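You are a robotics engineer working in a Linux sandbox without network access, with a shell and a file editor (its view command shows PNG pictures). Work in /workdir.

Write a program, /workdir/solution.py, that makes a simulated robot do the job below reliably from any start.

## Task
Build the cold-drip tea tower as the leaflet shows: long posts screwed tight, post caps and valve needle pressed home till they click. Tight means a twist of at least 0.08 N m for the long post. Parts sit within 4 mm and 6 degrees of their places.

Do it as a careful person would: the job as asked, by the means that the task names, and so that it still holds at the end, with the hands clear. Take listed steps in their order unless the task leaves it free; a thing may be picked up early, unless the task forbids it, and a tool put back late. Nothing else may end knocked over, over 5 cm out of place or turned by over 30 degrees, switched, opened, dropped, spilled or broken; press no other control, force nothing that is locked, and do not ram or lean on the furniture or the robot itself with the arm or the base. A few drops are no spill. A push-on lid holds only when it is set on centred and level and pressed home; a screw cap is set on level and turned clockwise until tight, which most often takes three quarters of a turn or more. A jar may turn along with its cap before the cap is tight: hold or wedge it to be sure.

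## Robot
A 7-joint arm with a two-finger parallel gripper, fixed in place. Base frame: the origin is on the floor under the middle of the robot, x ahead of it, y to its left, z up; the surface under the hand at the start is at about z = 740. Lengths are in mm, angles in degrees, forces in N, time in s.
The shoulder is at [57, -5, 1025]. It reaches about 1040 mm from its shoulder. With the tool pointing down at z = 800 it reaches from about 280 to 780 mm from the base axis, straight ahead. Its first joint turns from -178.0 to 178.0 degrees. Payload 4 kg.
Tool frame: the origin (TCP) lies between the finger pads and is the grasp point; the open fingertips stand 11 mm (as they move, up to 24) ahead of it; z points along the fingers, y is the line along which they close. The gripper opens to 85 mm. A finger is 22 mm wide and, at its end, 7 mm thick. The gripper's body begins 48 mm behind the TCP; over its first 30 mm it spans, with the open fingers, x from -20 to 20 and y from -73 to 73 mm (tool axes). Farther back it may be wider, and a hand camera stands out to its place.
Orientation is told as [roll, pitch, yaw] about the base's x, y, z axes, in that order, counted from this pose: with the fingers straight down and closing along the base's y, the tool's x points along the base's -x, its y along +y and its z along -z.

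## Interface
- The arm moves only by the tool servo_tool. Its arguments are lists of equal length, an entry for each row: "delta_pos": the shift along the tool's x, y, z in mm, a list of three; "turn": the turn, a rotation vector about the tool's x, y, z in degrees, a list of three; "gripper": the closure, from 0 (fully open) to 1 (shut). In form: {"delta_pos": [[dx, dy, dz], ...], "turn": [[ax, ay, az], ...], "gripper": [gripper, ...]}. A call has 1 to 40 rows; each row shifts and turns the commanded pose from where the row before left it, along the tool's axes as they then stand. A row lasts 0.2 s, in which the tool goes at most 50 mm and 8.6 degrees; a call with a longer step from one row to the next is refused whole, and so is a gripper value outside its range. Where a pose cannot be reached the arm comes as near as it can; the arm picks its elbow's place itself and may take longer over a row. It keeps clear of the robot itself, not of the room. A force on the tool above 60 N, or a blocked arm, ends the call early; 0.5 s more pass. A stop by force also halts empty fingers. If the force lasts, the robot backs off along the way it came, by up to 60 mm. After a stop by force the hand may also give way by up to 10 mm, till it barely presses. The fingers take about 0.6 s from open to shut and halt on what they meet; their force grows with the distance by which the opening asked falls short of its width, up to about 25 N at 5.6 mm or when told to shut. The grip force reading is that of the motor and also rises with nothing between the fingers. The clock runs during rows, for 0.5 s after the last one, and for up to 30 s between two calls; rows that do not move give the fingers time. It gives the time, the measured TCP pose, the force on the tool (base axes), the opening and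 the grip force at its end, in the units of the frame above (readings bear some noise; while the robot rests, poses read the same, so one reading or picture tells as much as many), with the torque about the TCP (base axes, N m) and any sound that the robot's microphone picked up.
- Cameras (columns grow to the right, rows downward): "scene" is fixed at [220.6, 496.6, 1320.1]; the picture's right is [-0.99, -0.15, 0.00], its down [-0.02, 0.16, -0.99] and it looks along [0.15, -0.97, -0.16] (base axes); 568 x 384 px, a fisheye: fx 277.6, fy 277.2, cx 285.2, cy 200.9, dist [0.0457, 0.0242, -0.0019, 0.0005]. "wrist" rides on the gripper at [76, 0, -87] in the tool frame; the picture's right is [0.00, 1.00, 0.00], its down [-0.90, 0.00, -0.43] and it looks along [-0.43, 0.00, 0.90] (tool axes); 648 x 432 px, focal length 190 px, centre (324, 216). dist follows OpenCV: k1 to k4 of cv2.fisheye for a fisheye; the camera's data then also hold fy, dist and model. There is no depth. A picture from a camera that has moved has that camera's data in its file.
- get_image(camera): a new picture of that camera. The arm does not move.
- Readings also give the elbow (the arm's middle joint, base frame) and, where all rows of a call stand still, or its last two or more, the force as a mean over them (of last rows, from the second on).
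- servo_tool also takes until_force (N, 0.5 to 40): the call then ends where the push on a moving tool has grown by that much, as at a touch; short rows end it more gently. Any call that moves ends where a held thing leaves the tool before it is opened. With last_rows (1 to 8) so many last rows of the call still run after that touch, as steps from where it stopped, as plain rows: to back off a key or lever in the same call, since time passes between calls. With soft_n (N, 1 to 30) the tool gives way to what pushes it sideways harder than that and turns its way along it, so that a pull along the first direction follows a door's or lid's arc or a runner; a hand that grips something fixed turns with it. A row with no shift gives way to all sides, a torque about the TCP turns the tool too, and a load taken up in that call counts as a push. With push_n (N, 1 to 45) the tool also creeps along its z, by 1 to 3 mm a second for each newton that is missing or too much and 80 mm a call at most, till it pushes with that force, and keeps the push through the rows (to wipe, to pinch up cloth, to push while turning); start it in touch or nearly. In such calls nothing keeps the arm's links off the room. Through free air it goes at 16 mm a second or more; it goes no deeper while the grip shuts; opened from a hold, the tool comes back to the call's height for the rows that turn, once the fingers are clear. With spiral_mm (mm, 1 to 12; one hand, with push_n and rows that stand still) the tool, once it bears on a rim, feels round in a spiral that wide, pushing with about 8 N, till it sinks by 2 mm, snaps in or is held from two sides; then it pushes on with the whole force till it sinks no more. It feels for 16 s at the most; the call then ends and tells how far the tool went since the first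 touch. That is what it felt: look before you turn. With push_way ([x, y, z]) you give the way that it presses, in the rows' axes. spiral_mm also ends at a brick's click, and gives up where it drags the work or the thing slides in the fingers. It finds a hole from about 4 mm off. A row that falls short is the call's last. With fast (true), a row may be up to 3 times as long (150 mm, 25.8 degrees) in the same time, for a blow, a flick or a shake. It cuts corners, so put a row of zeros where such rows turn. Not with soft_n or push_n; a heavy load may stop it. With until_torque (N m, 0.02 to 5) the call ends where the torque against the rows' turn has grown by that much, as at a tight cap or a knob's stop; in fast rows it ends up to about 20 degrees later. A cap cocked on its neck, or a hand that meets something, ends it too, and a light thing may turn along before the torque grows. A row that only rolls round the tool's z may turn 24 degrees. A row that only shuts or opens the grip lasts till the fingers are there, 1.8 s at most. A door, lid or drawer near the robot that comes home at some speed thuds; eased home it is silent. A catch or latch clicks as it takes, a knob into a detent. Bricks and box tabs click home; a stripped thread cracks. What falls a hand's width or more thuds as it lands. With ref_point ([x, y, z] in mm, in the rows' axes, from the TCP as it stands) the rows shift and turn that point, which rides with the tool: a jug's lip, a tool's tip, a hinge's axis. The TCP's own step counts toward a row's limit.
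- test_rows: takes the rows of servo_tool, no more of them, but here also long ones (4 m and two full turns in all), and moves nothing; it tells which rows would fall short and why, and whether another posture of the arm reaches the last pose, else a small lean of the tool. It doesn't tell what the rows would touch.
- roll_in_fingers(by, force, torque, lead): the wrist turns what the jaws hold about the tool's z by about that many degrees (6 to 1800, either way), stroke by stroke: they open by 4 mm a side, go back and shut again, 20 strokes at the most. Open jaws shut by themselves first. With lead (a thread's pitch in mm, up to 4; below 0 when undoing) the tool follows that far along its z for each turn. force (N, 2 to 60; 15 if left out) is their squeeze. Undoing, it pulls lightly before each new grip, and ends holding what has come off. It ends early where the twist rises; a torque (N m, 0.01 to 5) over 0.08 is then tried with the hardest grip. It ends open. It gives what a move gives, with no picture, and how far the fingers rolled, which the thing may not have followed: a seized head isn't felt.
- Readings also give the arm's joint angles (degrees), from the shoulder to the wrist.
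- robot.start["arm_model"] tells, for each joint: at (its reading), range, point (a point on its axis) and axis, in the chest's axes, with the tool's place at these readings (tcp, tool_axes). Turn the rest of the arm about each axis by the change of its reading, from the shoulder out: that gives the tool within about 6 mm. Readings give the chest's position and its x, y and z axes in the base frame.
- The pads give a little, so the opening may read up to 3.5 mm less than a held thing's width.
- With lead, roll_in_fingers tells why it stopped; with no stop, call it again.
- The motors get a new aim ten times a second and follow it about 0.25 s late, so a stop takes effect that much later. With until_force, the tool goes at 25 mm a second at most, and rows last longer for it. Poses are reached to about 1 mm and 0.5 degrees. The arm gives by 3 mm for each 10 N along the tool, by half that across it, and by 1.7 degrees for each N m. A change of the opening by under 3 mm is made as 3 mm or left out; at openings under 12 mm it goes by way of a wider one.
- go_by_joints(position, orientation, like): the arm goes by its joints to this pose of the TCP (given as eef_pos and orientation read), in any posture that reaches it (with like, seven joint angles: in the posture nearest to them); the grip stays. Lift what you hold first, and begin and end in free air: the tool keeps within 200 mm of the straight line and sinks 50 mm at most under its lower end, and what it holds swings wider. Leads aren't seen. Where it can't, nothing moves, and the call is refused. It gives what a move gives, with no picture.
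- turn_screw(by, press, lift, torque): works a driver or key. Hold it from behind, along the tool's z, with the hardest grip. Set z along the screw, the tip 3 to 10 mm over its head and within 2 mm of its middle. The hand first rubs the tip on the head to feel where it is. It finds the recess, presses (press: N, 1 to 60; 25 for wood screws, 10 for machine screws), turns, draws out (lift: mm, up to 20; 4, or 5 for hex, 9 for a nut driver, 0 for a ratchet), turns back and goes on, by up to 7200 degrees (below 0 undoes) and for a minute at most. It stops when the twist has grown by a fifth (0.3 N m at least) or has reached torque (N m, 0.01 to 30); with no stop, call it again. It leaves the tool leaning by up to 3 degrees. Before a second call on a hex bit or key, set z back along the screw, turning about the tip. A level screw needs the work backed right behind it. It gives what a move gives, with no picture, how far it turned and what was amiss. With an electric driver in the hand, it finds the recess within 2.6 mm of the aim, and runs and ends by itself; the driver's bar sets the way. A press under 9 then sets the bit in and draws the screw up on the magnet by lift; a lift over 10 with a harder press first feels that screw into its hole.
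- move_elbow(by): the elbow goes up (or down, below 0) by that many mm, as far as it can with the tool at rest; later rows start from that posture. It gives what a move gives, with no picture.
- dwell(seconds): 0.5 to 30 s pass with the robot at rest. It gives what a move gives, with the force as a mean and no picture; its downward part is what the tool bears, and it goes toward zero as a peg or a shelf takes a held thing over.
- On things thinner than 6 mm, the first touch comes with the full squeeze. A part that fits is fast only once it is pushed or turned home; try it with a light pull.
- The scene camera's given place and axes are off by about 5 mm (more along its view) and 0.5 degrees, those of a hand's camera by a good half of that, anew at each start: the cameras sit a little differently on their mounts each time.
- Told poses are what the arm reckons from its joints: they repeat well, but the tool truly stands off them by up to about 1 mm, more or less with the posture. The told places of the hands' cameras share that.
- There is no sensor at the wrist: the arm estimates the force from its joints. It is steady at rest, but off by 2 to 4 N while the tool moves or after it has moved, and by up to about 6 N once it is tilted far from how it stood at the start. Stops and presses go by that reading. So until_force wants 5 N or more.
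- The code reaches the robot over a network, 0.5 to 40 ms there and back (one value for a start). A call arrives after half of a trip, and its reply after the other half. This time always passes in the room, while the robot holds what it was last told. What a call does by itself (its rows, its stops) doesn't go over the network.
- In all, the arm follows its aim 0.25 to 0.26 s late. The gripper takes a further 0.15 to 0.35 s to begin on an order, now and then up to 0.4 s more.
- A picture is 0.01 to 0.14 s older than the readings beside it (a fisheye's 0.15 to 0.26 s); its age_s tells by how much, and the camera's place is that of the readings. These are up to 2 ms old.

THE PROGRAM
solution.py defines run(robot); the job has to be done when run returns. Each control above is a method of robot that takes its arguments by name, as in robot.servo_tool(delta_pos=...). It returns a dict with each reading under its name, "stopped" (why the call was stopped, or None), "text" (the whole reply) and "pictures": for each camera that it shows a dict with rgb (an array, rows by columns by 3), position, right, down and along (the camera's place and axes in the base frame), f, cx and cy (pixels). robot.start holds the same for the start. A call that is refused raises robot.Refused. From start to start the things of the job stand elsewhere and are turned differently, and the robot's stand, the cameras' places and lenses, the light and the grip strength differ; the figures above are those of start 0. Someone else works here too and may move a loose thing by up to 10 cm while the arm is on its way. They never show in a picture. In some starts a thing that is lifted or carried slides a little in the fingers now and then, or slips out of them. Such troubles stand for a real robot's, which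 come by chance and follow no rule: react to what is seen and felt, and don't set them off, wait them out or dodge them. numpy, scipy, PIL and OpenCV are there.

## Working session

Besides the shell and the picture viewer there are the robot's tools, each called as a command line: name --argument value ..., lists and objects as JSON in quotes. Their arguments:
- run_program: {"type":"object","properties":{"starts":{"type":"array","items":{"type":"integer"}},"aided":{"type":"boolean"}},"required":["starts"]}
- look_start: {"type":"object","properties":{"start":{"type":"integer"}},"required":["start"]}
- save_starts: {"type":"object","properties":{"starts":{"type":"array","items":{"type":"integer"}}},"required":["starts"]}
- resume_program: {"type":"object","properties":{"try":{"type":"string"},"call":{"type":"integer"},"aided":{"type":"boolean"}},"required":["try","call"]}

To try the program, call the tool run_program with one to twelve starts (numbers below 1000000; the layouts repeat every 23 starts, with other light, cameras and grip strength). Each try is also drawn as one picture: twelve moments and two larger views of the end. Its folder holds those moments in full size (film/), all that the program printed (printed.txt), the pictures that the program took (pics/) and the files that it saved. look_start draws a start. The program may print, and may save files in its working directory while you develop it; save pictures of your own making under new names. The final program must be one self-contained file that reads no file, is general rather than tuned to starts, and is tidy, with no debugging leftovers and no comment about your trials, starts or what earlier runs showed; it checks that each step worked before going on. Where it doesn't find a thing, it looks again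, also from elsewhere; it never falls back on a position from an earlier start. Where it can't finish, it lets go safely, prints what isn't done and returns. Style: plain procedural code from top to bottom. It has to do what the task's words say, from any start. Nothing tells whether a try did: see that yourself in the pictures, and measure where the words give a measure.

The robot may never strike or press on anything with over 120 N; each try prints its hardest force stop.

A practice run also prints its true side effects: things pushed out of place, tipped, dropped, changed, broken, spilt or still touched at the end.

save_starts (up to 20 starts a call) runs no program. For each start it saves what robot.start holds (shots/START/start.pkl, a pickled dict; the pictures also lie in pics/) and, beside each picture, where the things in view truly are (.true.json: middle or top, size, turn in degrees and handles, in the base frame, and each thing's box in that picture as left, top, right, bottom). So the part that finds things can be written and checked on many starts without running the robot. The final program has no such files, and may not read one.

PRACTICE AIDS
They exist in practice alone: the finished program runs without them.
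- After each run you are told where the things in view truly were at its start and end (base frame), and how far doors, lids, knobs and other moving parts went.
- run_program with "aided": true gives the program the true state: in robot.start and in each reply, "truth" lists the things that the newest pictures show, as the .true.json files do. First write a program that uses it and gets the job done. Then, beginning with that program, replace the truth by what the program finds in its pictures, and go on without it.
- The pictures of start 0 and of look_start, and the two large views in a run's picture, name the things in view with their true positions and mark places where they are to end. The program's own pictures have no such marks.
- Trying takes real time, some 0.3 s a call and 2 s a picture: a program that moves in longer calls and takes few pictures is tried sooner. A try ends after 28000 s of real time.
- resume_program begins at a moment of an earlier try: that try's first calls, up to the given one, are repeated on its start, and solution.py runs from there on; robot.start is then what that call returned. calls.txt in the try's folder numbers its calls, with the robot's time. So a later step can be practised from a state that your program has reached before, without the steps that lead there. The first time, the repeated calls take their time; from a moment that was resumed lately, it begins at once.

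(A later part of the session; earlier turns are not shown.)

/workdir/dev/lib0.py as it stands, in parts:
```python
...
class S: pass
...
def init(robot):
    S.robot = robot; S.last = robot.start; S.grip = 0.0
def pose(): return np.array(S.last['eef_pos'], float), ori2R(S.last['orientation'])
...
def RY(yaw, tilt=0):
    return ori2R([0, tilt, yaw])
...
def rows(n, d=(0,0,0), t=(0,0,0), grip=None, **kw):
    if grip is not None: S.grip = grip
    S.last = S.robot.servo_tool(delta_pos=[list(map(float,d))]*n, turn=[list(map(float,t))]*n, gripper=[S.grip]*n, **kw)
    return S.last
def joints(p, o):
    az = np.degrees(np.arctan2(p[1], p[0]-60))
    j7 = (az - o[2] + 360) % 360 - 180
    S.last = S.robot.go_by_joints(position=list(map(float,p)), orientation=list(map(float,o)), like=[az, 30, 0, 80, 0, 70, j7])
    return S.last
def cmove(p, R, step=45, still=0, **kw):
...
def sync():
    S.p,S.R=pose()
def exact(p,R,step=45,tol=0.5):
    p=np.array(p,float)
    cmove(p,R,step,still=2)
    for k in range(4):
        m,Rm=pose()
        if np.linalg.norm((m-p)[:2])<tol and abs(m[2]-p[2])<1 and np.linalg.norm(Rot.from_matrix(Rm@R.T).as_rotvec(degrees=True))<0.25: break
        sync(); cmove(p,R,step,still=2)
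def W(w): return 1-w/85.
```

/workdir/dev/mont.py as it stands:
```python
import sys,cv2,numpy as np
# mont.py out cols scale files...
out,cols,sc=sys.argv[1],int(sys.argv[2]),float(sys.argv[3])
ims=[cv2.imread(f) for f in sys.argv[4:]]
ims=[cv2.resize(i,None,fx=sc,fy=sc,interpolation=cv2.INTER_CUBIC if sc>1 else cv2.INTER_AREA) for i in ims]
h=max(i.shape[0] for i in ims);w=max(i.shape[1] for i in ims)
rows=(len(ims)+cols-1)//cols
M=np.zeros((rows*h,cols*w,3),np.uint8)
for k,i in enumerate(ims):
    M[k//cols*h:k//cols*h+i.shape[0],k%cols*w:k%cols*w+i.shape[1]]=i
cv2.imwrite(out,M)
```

run_program --starts '[2]' --aided true

```text
start 2: the program ran to its end; ended at 137 s after 42 calls; force stops 0; side effects: none; picture: runs/009_start2/film.png
truly, at the start (base frame, mm): tower base middle [400.0, -91.0, 757.0], turned -180.0 degrees; short post middle [510.0, 320.0, 791.0], turned 80.0 degrees; short post middle [559.0, 312.0, 791.0], turned 80.0 degrees; short post middle [608.0, 303.0, 791.0], turned 80.0 degrees; shelf ring middle [344.0, 154.0, 747.0], turned 110.0 degrees; shelf ring middle [562.0, 177.0, 747.0], turned 179.0 degrees; glass carafe middle [577.0, -74.0, 779.0], turned -45.0 degrees; carafe funnel middle [567.0, -246.0, 748.0], turned -158.0 degrees; short leaf glass middle [700.0, -158.0, 776.0], turned -130.0 degrees; tall water glass middle [759.0, -318.0, 787.0], turned 64.0 degrees; stemmed leaf filter middle [304.0, -518.0, 777.0], turned -42.0 degrees; drip spreader middle [337.0, -432.0, 748.0], turned -140.0 degrees; ice grid middle [507.0, -586.0, 773.0], turned 117.0 degrees; wooden lid middle [330.0, -272.0, 748.0], turned 44.0 degrees; long post middle [518.0, 368.0, 827.0], turned 80.0 degrees; post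 cap middle [348.0, -354.0, 750.0], turned -6.0 degrees
truly, at the end (base frame, mm): tower base middle [400.0, -91.0, 757.0], turned 180.0 degrees; short post middle [510.0, 320.0, 791.0], turned 80.0 degrees; shelf ring middle [344.0, 154.0, 747.0], turned 110.0 degrees; shelf ring middle [562.0, 177.0, 747.0], turned 179.0 degrees; glass carafe middle [577.0, -74.0, 779.0], turned -45.0 degrees; carafe funnel middle [567.0, -246.0, 748.0], turned -158.0 degrees; short leaf glass middle [700.0, -158.0, 776.0], turned -130.0 degrees; tall water glass middle [759.0, -318.0, 787.0], turned 64.0 degrees; stemmed leaf filter middle [304.0, -518.0, 777.0], turned -42.0 degrees; drip spreader middle [337.0, -432.0, 748.0], turned -140.0 degrees; ice grid middle [507.0, -586.0, 773.0], turned 117.0 degrees; wooden lid middle [330.0, -272.0, 748.0], turned 44.0 degrees; long post middle [343.0, -58.0, 845.0], turned 83.0 degrees; post cap middle [348.0, -354.0, 750.0], turned -6.0 degrees; post cap middle [276.0, -148.0, 750.0], turned -175.0 degrees; post cap middle [440.0, -398.0, 750.0], turned -10.0 degrees
pre 20.9 [518.6, 368.1, 870.2] [-0.2, 0.2, 170.1] F [-1.6, 0.1, -0.5] T [-0.09, -0.3, 0.0] w 32.1 0.2  ['mean force: [-1.47, -0.08, -0.37]']
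grip 22.2 [517.8, 367.3, 870.4] [-0.1, -0.3, 170.1] F [-1.0, -0.5, 1.0] T [-0.04, -0.25, 0.06] w 15.9 39.8  ['mean force: [-1.28, -0.35, 0.6]']
lift 23.6 [518.6, 366.9, 910.9] [-0.1, -0.3, 170.0] F [0.0, -1.4, -2.3] T [0.16, -0.12, 0.0] w 15.9 39.2  []
hover 41.0 [342.8, -58.2, 902.7] [0.1, -0.1, 170.2] F [0.0, -0.2, -2.5] T [-0.11, -0.22, -0.01] w 15.9 40.0  ['mean force: [-0.21, -0.36, -2.0]']
down 42.0 [343.2, -58.0, 900.7] [0.1, -0.2, 170.2] F [-0.1, 0.2, -1.4] T [-0.11, -0.17, 0.09] w 15.9 39.6  []
down 42.9 [343.0, -58.2, 898.6] [0.1, -0.2, 170.2] F [-0.1, -0.5, -0.7] T [-0.04, -0.14, 0.11] w 15.9 40.2  []
down 43.8 [343.5, -57.9, 896.9] [0.1, -0.1, 170.3] F [-0.2, -0.4, -1.0] T [-0.07, -0.12, 0.06] w 15.9 40.0  []
down 44.7 [343.6, -57.8, 894.8] [0.1, -0.2, 170.2] F [-0.1, -0.8, 0.0] T [0.07, -0.1, 0.06] w 15.9 39.8  []
down 45.6 [343.7, -57.6, 892.4] [0.1, -0.2, 170.2] F [-0.4, -0.3, -0.3] T [-0.05, -0.11, 0.11] w 15.9 39.5  []
down 46.5 [343.4, -57.6, 891.4] [0.0, -0.2, 170.2] F [-1.8, -0.5, 1.4] T [-0.02, -0.27, 0.15] w 15.9 39.2  []
down 47.7 [343.4, -57.6, 891.4] [0.0, -0.2, 170.2] F [-1.9, -0.5, 1.5] T [0.0, -0.3, 0.14] w 15.9 39.5 stopped in row 2: the force on the tool changed by as much as was asked; the commanded pose now lies on the row's line, as far along as the tool got ["stopped in row 2: the force on the tool changed by as much as was asked; the commanded pose now lies on the row's line, as far along as the tool got"]
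roll 112.2 [342.9, -57.7, 888.1] [0.2, -0.4, -79.7] F [0.0, -1.0, -0.4] T [0.13, -0.02, 0.04] w 24.8 0.0  ['mean force: [-0.06, -1.02, -0.5]', 'fingers rolled: 970.0', 'strokes: 6']
roll 137.1 [343.7, -56.7, 887.7] [-0.1, 0.1, 48.0] F [1.0, -1.6, 1.2] T [0.12, 0.07, 0.12] w 24.8 0.0 the twist at the wrist rose to the torque asked for ['mean force: [1.13, -1.4, 1.32]', 'fingers rolled: 95.0', 'strokes: 3', 'stopped: the twist at the wrist rose to the torque asked for']
[([343.0, -58.0, 845.0], 83.0, 0, [764.0, 926.0])]
```

```bash
cd /workdir; cat runs/009_start2/calls.txt | tr '\n' ';'; cat > dev/crop.py <<'E'
import sys,cv2,numpy as np
# crop.py out cols scale x0 y0 x1 y1 files...
out,cols,sc=sys.argv[1],int(sys.argv[2]),float(sys.argv[3]);x0,y0,x1,y1=map(int,sys.argv[4:8])
ims=[]
for f in sys.argv[8:]:
    i=cv2.imread(f)[y0:y1,x0:x1].astype(float);i=np.clip(255*(i/np.percentile(i,99.5))**.8,0,255).astype(np.uint8)
    i=cv2.resize(i,None,fx=sc,fy=sc,interpolation=cv2.INTER_CUBIC);cv2.putText(i,f.split('/')[-1][:4],(2,14),0,.5,(0,255,255),1);ims.append(i)
h,w=ims[0].shape[:2];rows=(len(ims)+cols-1)//cols
M=np.zeros((rows*h,cols*w,3),np.uint8)
for k,i in enumerate(ims): M[k//cols*h:k//cols*h+h,k%cols*w:k%cols*w+w]=i
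cv2.imwrite(out,M)
E
F=($(ls runs/009_start2/pics/*wrist.png)); python3 dev/crop.py v/a.png 4 2.2 234 120 414 360 ${F[@]:1:8}
```

```text
1 8.3 s go_by_joints;2 10.6 s servo_tool;3 12.5 s servo_tool;4 13.6 s servo_tool;5 14.7 s servo_tool;6 14.7 s get_image;7 16.5 s servo_tool;8 17.6 s servo_tool;9 18.7 s servo_tool;10 19.8 s servo_tool;11 20.9 s servo_tool;12 20.9 s get_image;13 22.2 s servo_tool;14 22.2 s get_image;15 23.6 s servo_tool;16 24.9 s servo_tool;17 24.9 s get_image;18 28.4 s servo_tool;19 29.9 s servo_tool;20 31.0 s servo_tool;21 32.9 s servo_tool;22 34.0 s servo_tool;23 35.1 s servo_tool;24 35.1 s get_image;25 36.6 s servo_tool;26 37.7 s servo_tool;27 38.8 s servo_tool;28 39.9 s servo_tool;29 41.0 s servo_tool;30 41.1 s get_image;31 42.0 s servo_tool;32 42.9 s servo_tool;33 43.8 s servo_tool;34 44.7 s servo_tool;35 45.6 s servo_tool;36 46.5 s servo_tool;37 47.7 s servo_tool;38 47.7 s get_image;39 112.2 s roll_in_fingers;40 112.2 s get_image;41 137.1 s roll_in_fingers;42 137.1 s get_image;
```

View /workdir/v/a.png

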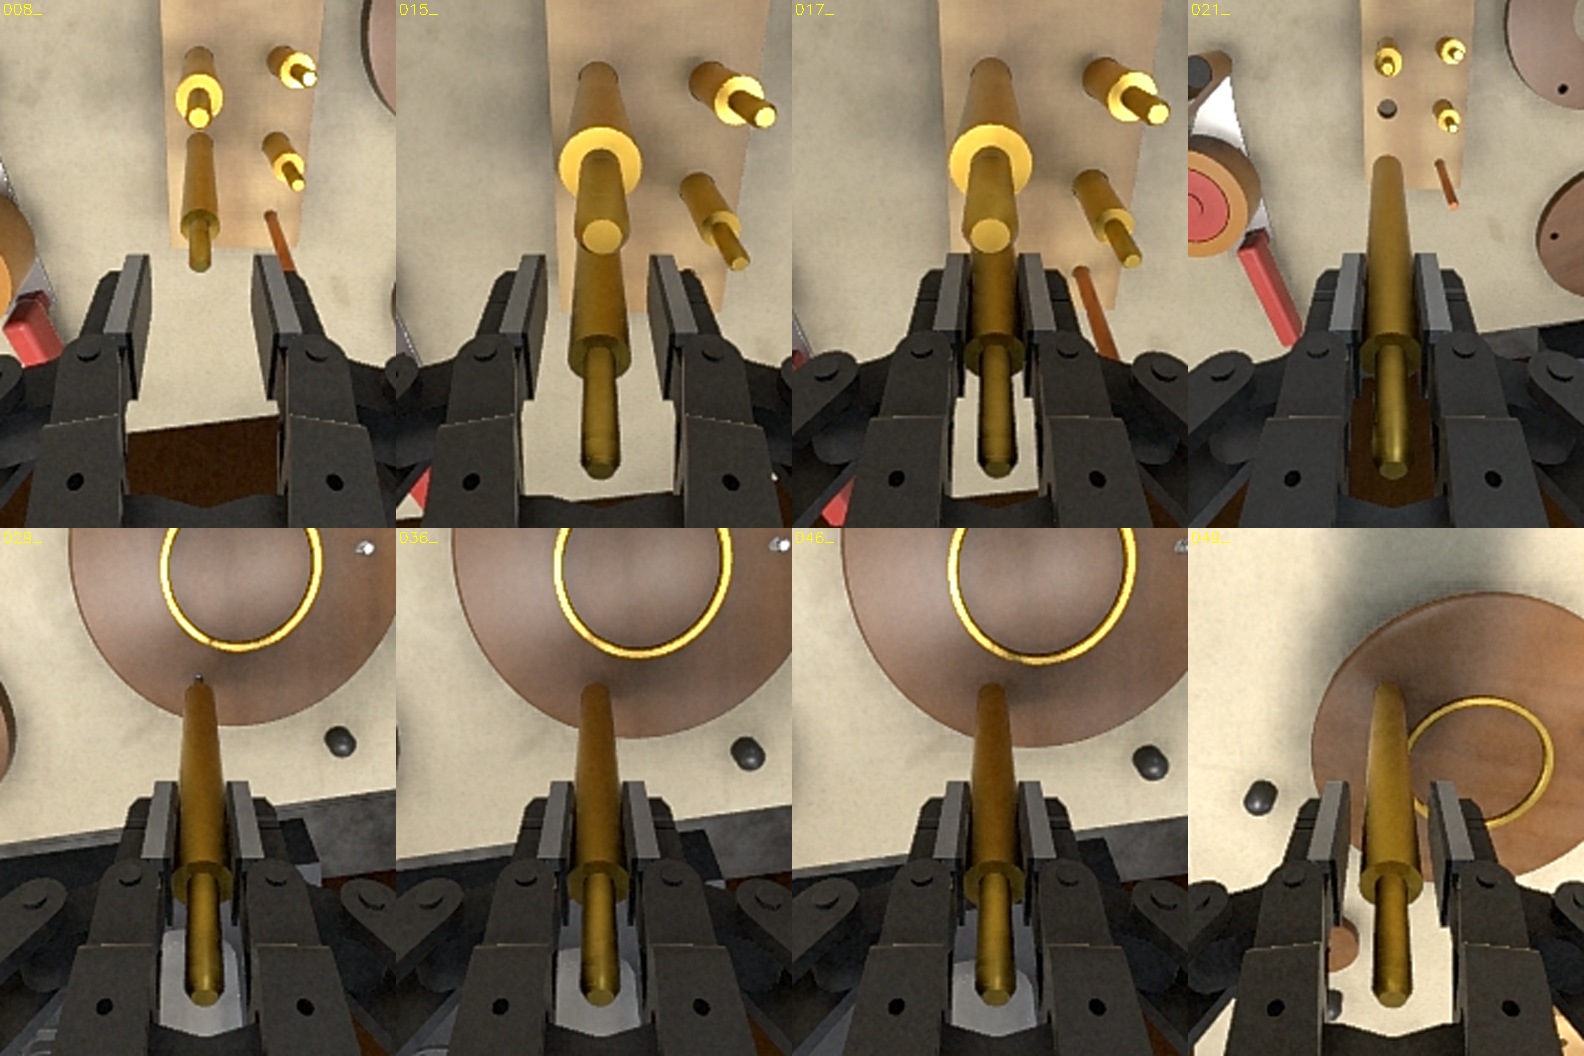

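```bash
cd /workdir; cat >> dev/lib0.py <<'E'
def tip(w): return min(24.5, 11+np.sqrt(57.15**2-(w/2-5.2)**2)-43.3)
def tshot(tag,name=None):
    q=S.robot.get_image(camera='wrist')
    S.n=getattr(S,'n',0)+1
    if name and 'truth' in q: print('  pic',S.n,tag,[(t['centre'],t['yaw'],t['tilt'],t['foot_top_z']) for t in q['truth'] if t['name']==name and (np.hypot(*(np.array(t['centre'])-pose()[0])[:2])<70)])
def brief(tag):
    r=S.last
    print(tag,r['eef_pos'],'F',r['wrist_force'],'w',r['gripper_width'],(r['stopped'] or '')[:40],[l for l in r['text'].split('\n') if l.split(':')[0] not in ('time_s','eef_pos','orientation','wrist_force','torque','gripper_width','grip_force','joint angles','elbow','chest position','chest axes',"joints allow a turn about the tool's z of",'mean force') and not l.startswith('stopped in')])
def down(dz,force=6,step=1.0):
    n=int(np.ceil(dz/step))
    while n>0:
        rows(min(n,40),S.R.T@[0,0,-step],until_force=force); n-=40
        if S.last['stopped']: break
    sync(); brief('down')
def pick(name,x,y,z,top,w,R,zc):
    S.grip=W(min(85,w+16)); cmove([S.p[0],S.p[1],max(S.p[2],zc)],S.R); cmove([x,y,max(S.p[2],zc)],R)
    exact([x,y,top+40],R); tshot('hover',name)
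    exact([x,y,z],R,step=15); rows(1,grip=1.0); brief('grip '+name)
    cmove(S.p+[0,0,30],R,step=10); tshot('lifted',name); cmove([x,y,zc],R)
def place(name,x,y,z,R,above,force=6,release=True,op=10):
    cmove([x,y,S.p[2]],R); exact([x,y,z+above+20],R); tshot('over',name)
    exact([x,y,z+above],R,step=10,tol=.35); tshot('near',name)
    down(above+4,force); print('   short of seat',round(S.p[2]-z,1)); tshot('down',name)
    if release: letgo(name,R,op)
def letgo(name,R,op=10):
    rows(1,grip=W(min(85,S.last['gripper_width']+op))); cmove(S.p+[0,0,60],R,step=15); tshot('after',name)
E
cat > dev/t1.py <<'E'
def run(robot):
    init(robot)
    joints([500,200,1050],[0,0,180]); sync()
    R=RY(170); cx,cy=400.4,-90.8
    studs=[(cx+66*np.cos(a),cy+66*np.sin(a)) for a in np.radians([150,30,-90])]
    for (x,y),s in zip([(616.5,350.6),(567.3,359.2),(518.2,367.8)],studs):
        pick('long post',x,y,870,908,16,R,1080)
        place('long post',*s,891,R,12,release=False)
        for k in range(3):
            S.last=robot.roll_in_fingers(by=1800,force=30,torque=0.15,lead=1.0); brief('roll')
            if S.last['stopped']: break
        sync(); S.grip=W(25); cmove(S.p+[0,0,70],S.R); joints([*s,1000],[0,0,170]); sync(); tshot('after','long post')
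    R=RY(150)
    pick('glass carafe',577.4,-74,815,818,48,R,1030)
    place('glass carafe',cx,cy,815+24,RY(150),10); cmove(S.p+[0,0,80],S.R)
    pick('carafe funnel',567.6,-245.8,763,757,54,R,1000)
    place('carafe funnel',cx,cy,763-740+842-8,RY(150),12); cmove(S.p+[0,0,80],S.R)
    a=np.radians(179+90+180-180+60+120)
    d=np.array([np.cos(a),np.sin(a)])*50.4
    pick('shelf ring',562.4+d[0],177.3+d[1],763,755,54,RY(179),1000)
    place('shelf ring',cx,cy+50.4,763-740+898,RY(180),32)
E
cat dev/lib0.py dev/t1.py > solution.py
```

```text
(no output)
```

run_program --starts '[2]' --aided true

```text
start 2: the program ran to its end; ended at 441 s after 185 calls; force stops 0; side effects: none; picture: runs/010_start2/film.png
truly, at the start (base frame, mm): tower base middle [400.0, -91.0, 757.0], turned -180.0 degrees; short post middle [510.0, 320.0, 791.0], turned 80.0 degrees; short post middle [559.0, 312.0, 791.0], turned 80.0 degrees; short post middle [608.0, 303.0, 791.0], turned 80.0 degrees; shelf ring middle [344.0, 154.0, 747.0], turned 110.0 degrees; shelf ring middle [562.0, 177.0, 747.0], turned 179.0 degrees; glass carafe middle [577.0, -74.0, 779.0], turned -45.0 degrees; carafe funnel middle [567.0, -246.0, 748.0], turned -158.0 degrees; short leaf glass middle [700.0, -158.0, 776.0], turned -130.0 degrees; tall water glass middle [759.0, -318.0, 787.0], turned 64.0 degrees; stemmed leaf filter middle [304.0, -518.0, 777.0], turned -42.0 degrees; drip spreader middle [337.0, -432.0, 748.0], turned -140.0 degrees; ice grid middle [507.0, -586.0, 773.0], turned 117.0 degrees; wooden lid middle [330.0, -272.0, 748.0], turned 44.0 degrees; long post middle [518.0, 368.0, 827.0], turned 80.0 degrees; post cap middle [348.0, -354.0, 750.0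], turned -6.0 degrees
truly, at the end (base frame, mm): tower base middle [400.0, -91.0, 757.0], turned 180.0 degrees; short post middle [510.0, 320.0, 791.0], turned 80.0 degrees; short post middle [559.0, 312.0, 791.0], turned 80.0 degrees; short post middle [608.0, 303.0, 791.0], turned 80.0 degrees; shelf ring middle [344.0, 154.0, 747.0], turned 110.0 degrees; shelf ring middle [401.0, -91.0, 902.0], turned 180.0 degrees; glass carafe middle [400.0, -92.0, 803.0], turned -45.0 degrees; carafe funnel middle [400.0, -92.0, 843.0], turned -158.0 degrees; short leaf glass middle [700.0, -158.0, 776.0], turned -130.0 degrees; tall water glass middle [759.0, -318.0, 787.0], turned 64.0 degrees; stemmed leaf filter middle [304.0, -518.0, 777.0], turned -42.0 degrees; drip spreader middle [337.0, -432.0, 748.0], turned -140.0 degrees; ice grid middle [507.0, -586.0, 773.0], turned 117.0 degrees; wooden lid middle [330.0, -272.0, 748.0], turned 44.0 degrees; long post middle [400.0, -157.0, 845.0], turned 82.0 degrees; post cap middle [348.0, -354.0, 750.0], turned -6.0 degrees
0, 367.0, 857.0], 80.0, 0, [776.0, 938.0])]
  pic 15 over [([400.0, -157.0, 881.0], 80.0, 1, [800.0, 962.0])]
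  pic 16 near [([400.0, -157.0, 860.0], 80.0, 0, [779.0, 941.0])]
down [400.5, -157.1, 890.8] F [0.6, -0.4, 1.6] w 15.9 stopped in row 16: the force on the tool []
   short of seat -0.2
  pic 17 down [([400.0, -157.0, 848.0], 81.0, 0, [767.0, 929.0])]
roll [399.7, -157.1, 888.6] F [0.5, 0.1, -0.2] w 24.8  ['fingers rolled: 960.0', 'strokes: 6']
roll [399.9, -156.9, 888.3] F [-1.0, -1.8, 0.4] w 24.8 the twist at the wrist rose to the torqu ['fingers rolled: 119.0', 'strokes: 3', 'stopped: the twist at the wrist rose to the torque asked for']
  pic 18 after [([400.0, -157.0, 845.0], 82.0, 0, [764.0, 926.0])]
  pic 19 hover [([577.0, -74.0, 779.0], -45.0, 0, [740.0, 818.0])]
grip glass carafe [577.6, -74.4, 818.1] F [0.7, 0.1, 3.4] w 46.4  []
  pic 20 lifted [([576.0, -75.0, 806.0], -45.0, 1, [767.0, 846.0])]
  pic 21 over [([400.0, -91.0, 830.0], -45.0, 0, [791.0, 869.0])]
  pic 22 near [([400.0, -92.0, 810.0], -45.0, 0, [771.0, 850.0])]
down [400.3, -91.6, 842.0] F [-0.9, -0.5, 1.0] w 46.4 stopped in row 11: the force on the tool []
   short of seat 3.0
  pic 23 down [([400.0, -92.0, 803.0], -45.0, 0, [764.0, 842.0])]
  pic 24 after [([400.0, -92.0, 803.0], -45.0, 0, [764.0, 842.0])]
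  pic 25 hover [([567.0, -246.0, 748.0], -158.0, 0, [740.0, 757.0])]
grip carafe funnel [567.9, -246.1, 762.9] F [0.6, -1.0, 0.2] w 53.2  []
  pic 26 lifted [([567.0, -246.0, 778.0], -158.0, 0, [770.0, 787.0])]
  pic 27 over [([400.0, -91.0, 874.0], -158.0, 0, [865.0, 883.0])]
  pic 28 near [([401.0, -91.0, 854.0], -158.0, 0, [846.0, 863.0])]
down [400.7, -91.2, 858.0] F [0.8, -1.1, 0.7] w 53.2 stopped in row 15: the force on the tool []
   short of seat 1.0
  pic 29 down [([401.0, -91.0, 844.0], -158.0, 0, [835.0, 852.0])]
  pic 30 after [([400.0, -92.0, 843.0], -158.0, 0, [835.0, 852.0])]
  pic 31 hover [([562.0, 177.0, 747.0], 179.0, 0, [740.0, 755.0])]
grip shelf ring [563.8, 227.4, 763.3] F [1.5, -1.8, 2.5] w 53.2  []
  pic 32 lifted [([562.0, 176.0, 777.0], 179.0, 0, [769.0, 784.0])]
  pic 33 over [([400.0, -92.0, 958.0], -180.0, 0, [950.0, 966.0])]
  pic 34 near [([401.0, -92.0, 937.0], -180.0, 0, [930.0, 945.0])]
down [400.9, -40.3, 921.2] F [-0.8, -0.6, 0.6] w 53.2 stopped in row 35: the force on the tool []
   short of seat 0.2
  pic 35 down [([400.0, -91.0, 906.0], -180.0, 0, [898.0, 913.0])]
  pic 36 after [([401.0, -91.0, 902.0], 180.0, 8, [881.0, 924.0])]
```

```bash
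cd /workdir; grep -E "roll|down|grip" runs/010_start2/printed.txt | head -20 | cut -c1-170; F=($(ls runs/010_start2/pics/*wrist.png)); python3 dev/mont.py v/a.png 3 1 ${F[@]:31:6}; tail -22 runs/010_start2/calls.txt | tr '\n' ';'
```

```text
grip long post [616.6, 350.4, 870.0] F [-0.3, -0.3, 0.1] w 15.9  []
down [343.7, -57.7, 896.8] F [-1.1, -1.2, 0.4] w 15.9 stopped in row 10: the force on the tool []
  pic 5 down []
roll [342.8, -57.2, 893.3] F [-1.2, -0.8, 0.2] w 0.0 the grip shut on nothing ['fingers rolled: 250.0', 'strokes: 2', 'stopped: the grip shut on nothing']
grip long post [566.9, 359.5, 869.8] F [0.7, -1.7, 0.2] w 15.9  []
down [457.8, -57.8, 890.9] F [-0.7, -0.8, 1.2] w 15.9 stopped in row 16: the force on the tool []
  pic 11 down []
roll [458.0, -58.1, 888.5] F [0.1, -0.2, -0.5] w 24.8  ['fingers rolled: 940.0', 'strokes: 6']
roll [457.7, -57.3, 887.8] F [0.0, -1.5, -0.6] w 24.3 the twist at the wrist rose to the torqu ['fingers rolled: 120.0', 'strokes: 3', 'stopped: the twist at the wrist ro
grip long post [518.4, 367.2, 869.8] F [-0.4, 0.5, 0.5] w 15.9  []
down [400.5, -157.1, 890.8] F [0.6, -0.4, 1.6] w 15.9 stopped in row 16: the force on the tool []
  pic 17 down [([400.0, -157.0, 848.0], 81.0, 0, [767.0, 929.0])]
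roll [399.7, -157.1, 888.6] F [0.5, 0.1, -0.2] w 24.8  ['fingers rolled: 960.0', 'strokes: 6']
roll [399.9, -156.9, 888.3] F [-1.0, -1.8, 0.4] w 24.8 the twist at the wrist rose to the torqu ['fingers rolled: 119.0', 'strokes: 3', 'stopped: the twist at the wrist r
grip glass carafe [577.6, -74.4, 818.1] F [0.7, 0.1, 3.4] w 46.4  []
down [400.3, -91.6, 842.0] F [-0.9, -0.5, 1.0] w 46.4 stopped in row 11: the force on the tool []
  pic 23 down [([400.0, -92.0, 803.0], -45.0, 0, [764.0, 842.0])]
grip carafe funnel [567.9, -246.1, 762.9] F [0.6, -1.0, 0.2] w 53.2  []
down [400.7, -91.2, 858.0] F [0.8, -1.1, 0.7] w 53.2 stopped in row 15: the force on the tool []
  pic 29 down [([401.0, -91.0, 844.0], -158.0, 0, [835.0, 852.0])]
164 414.1 s servo_tool;165 415.3 s servo_tool;166 415.3 s get_image;167 416.9 s servo_tool;168 419.6 s servo_tool;169 420.7 s servo_tool;170 421.8 s servo_tool;171 422.9 s servo_tool;172 424.1 s servo_tool;173 425.2 s servo_tool;174 425.2 s get_image;175 426.5 s servo_tool;176 427.6 s servo_tool;177 428.7 s servo_tool;178 429.8 s servo_tool;179 430.9 s servo_tool;180 430.9 s get_image;181 438.5 s servo_tool;182 438.5 s get_image;183 439.6 s servo_tool;184 441.0 s servo_tool;185 441.0 s get_image;
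```

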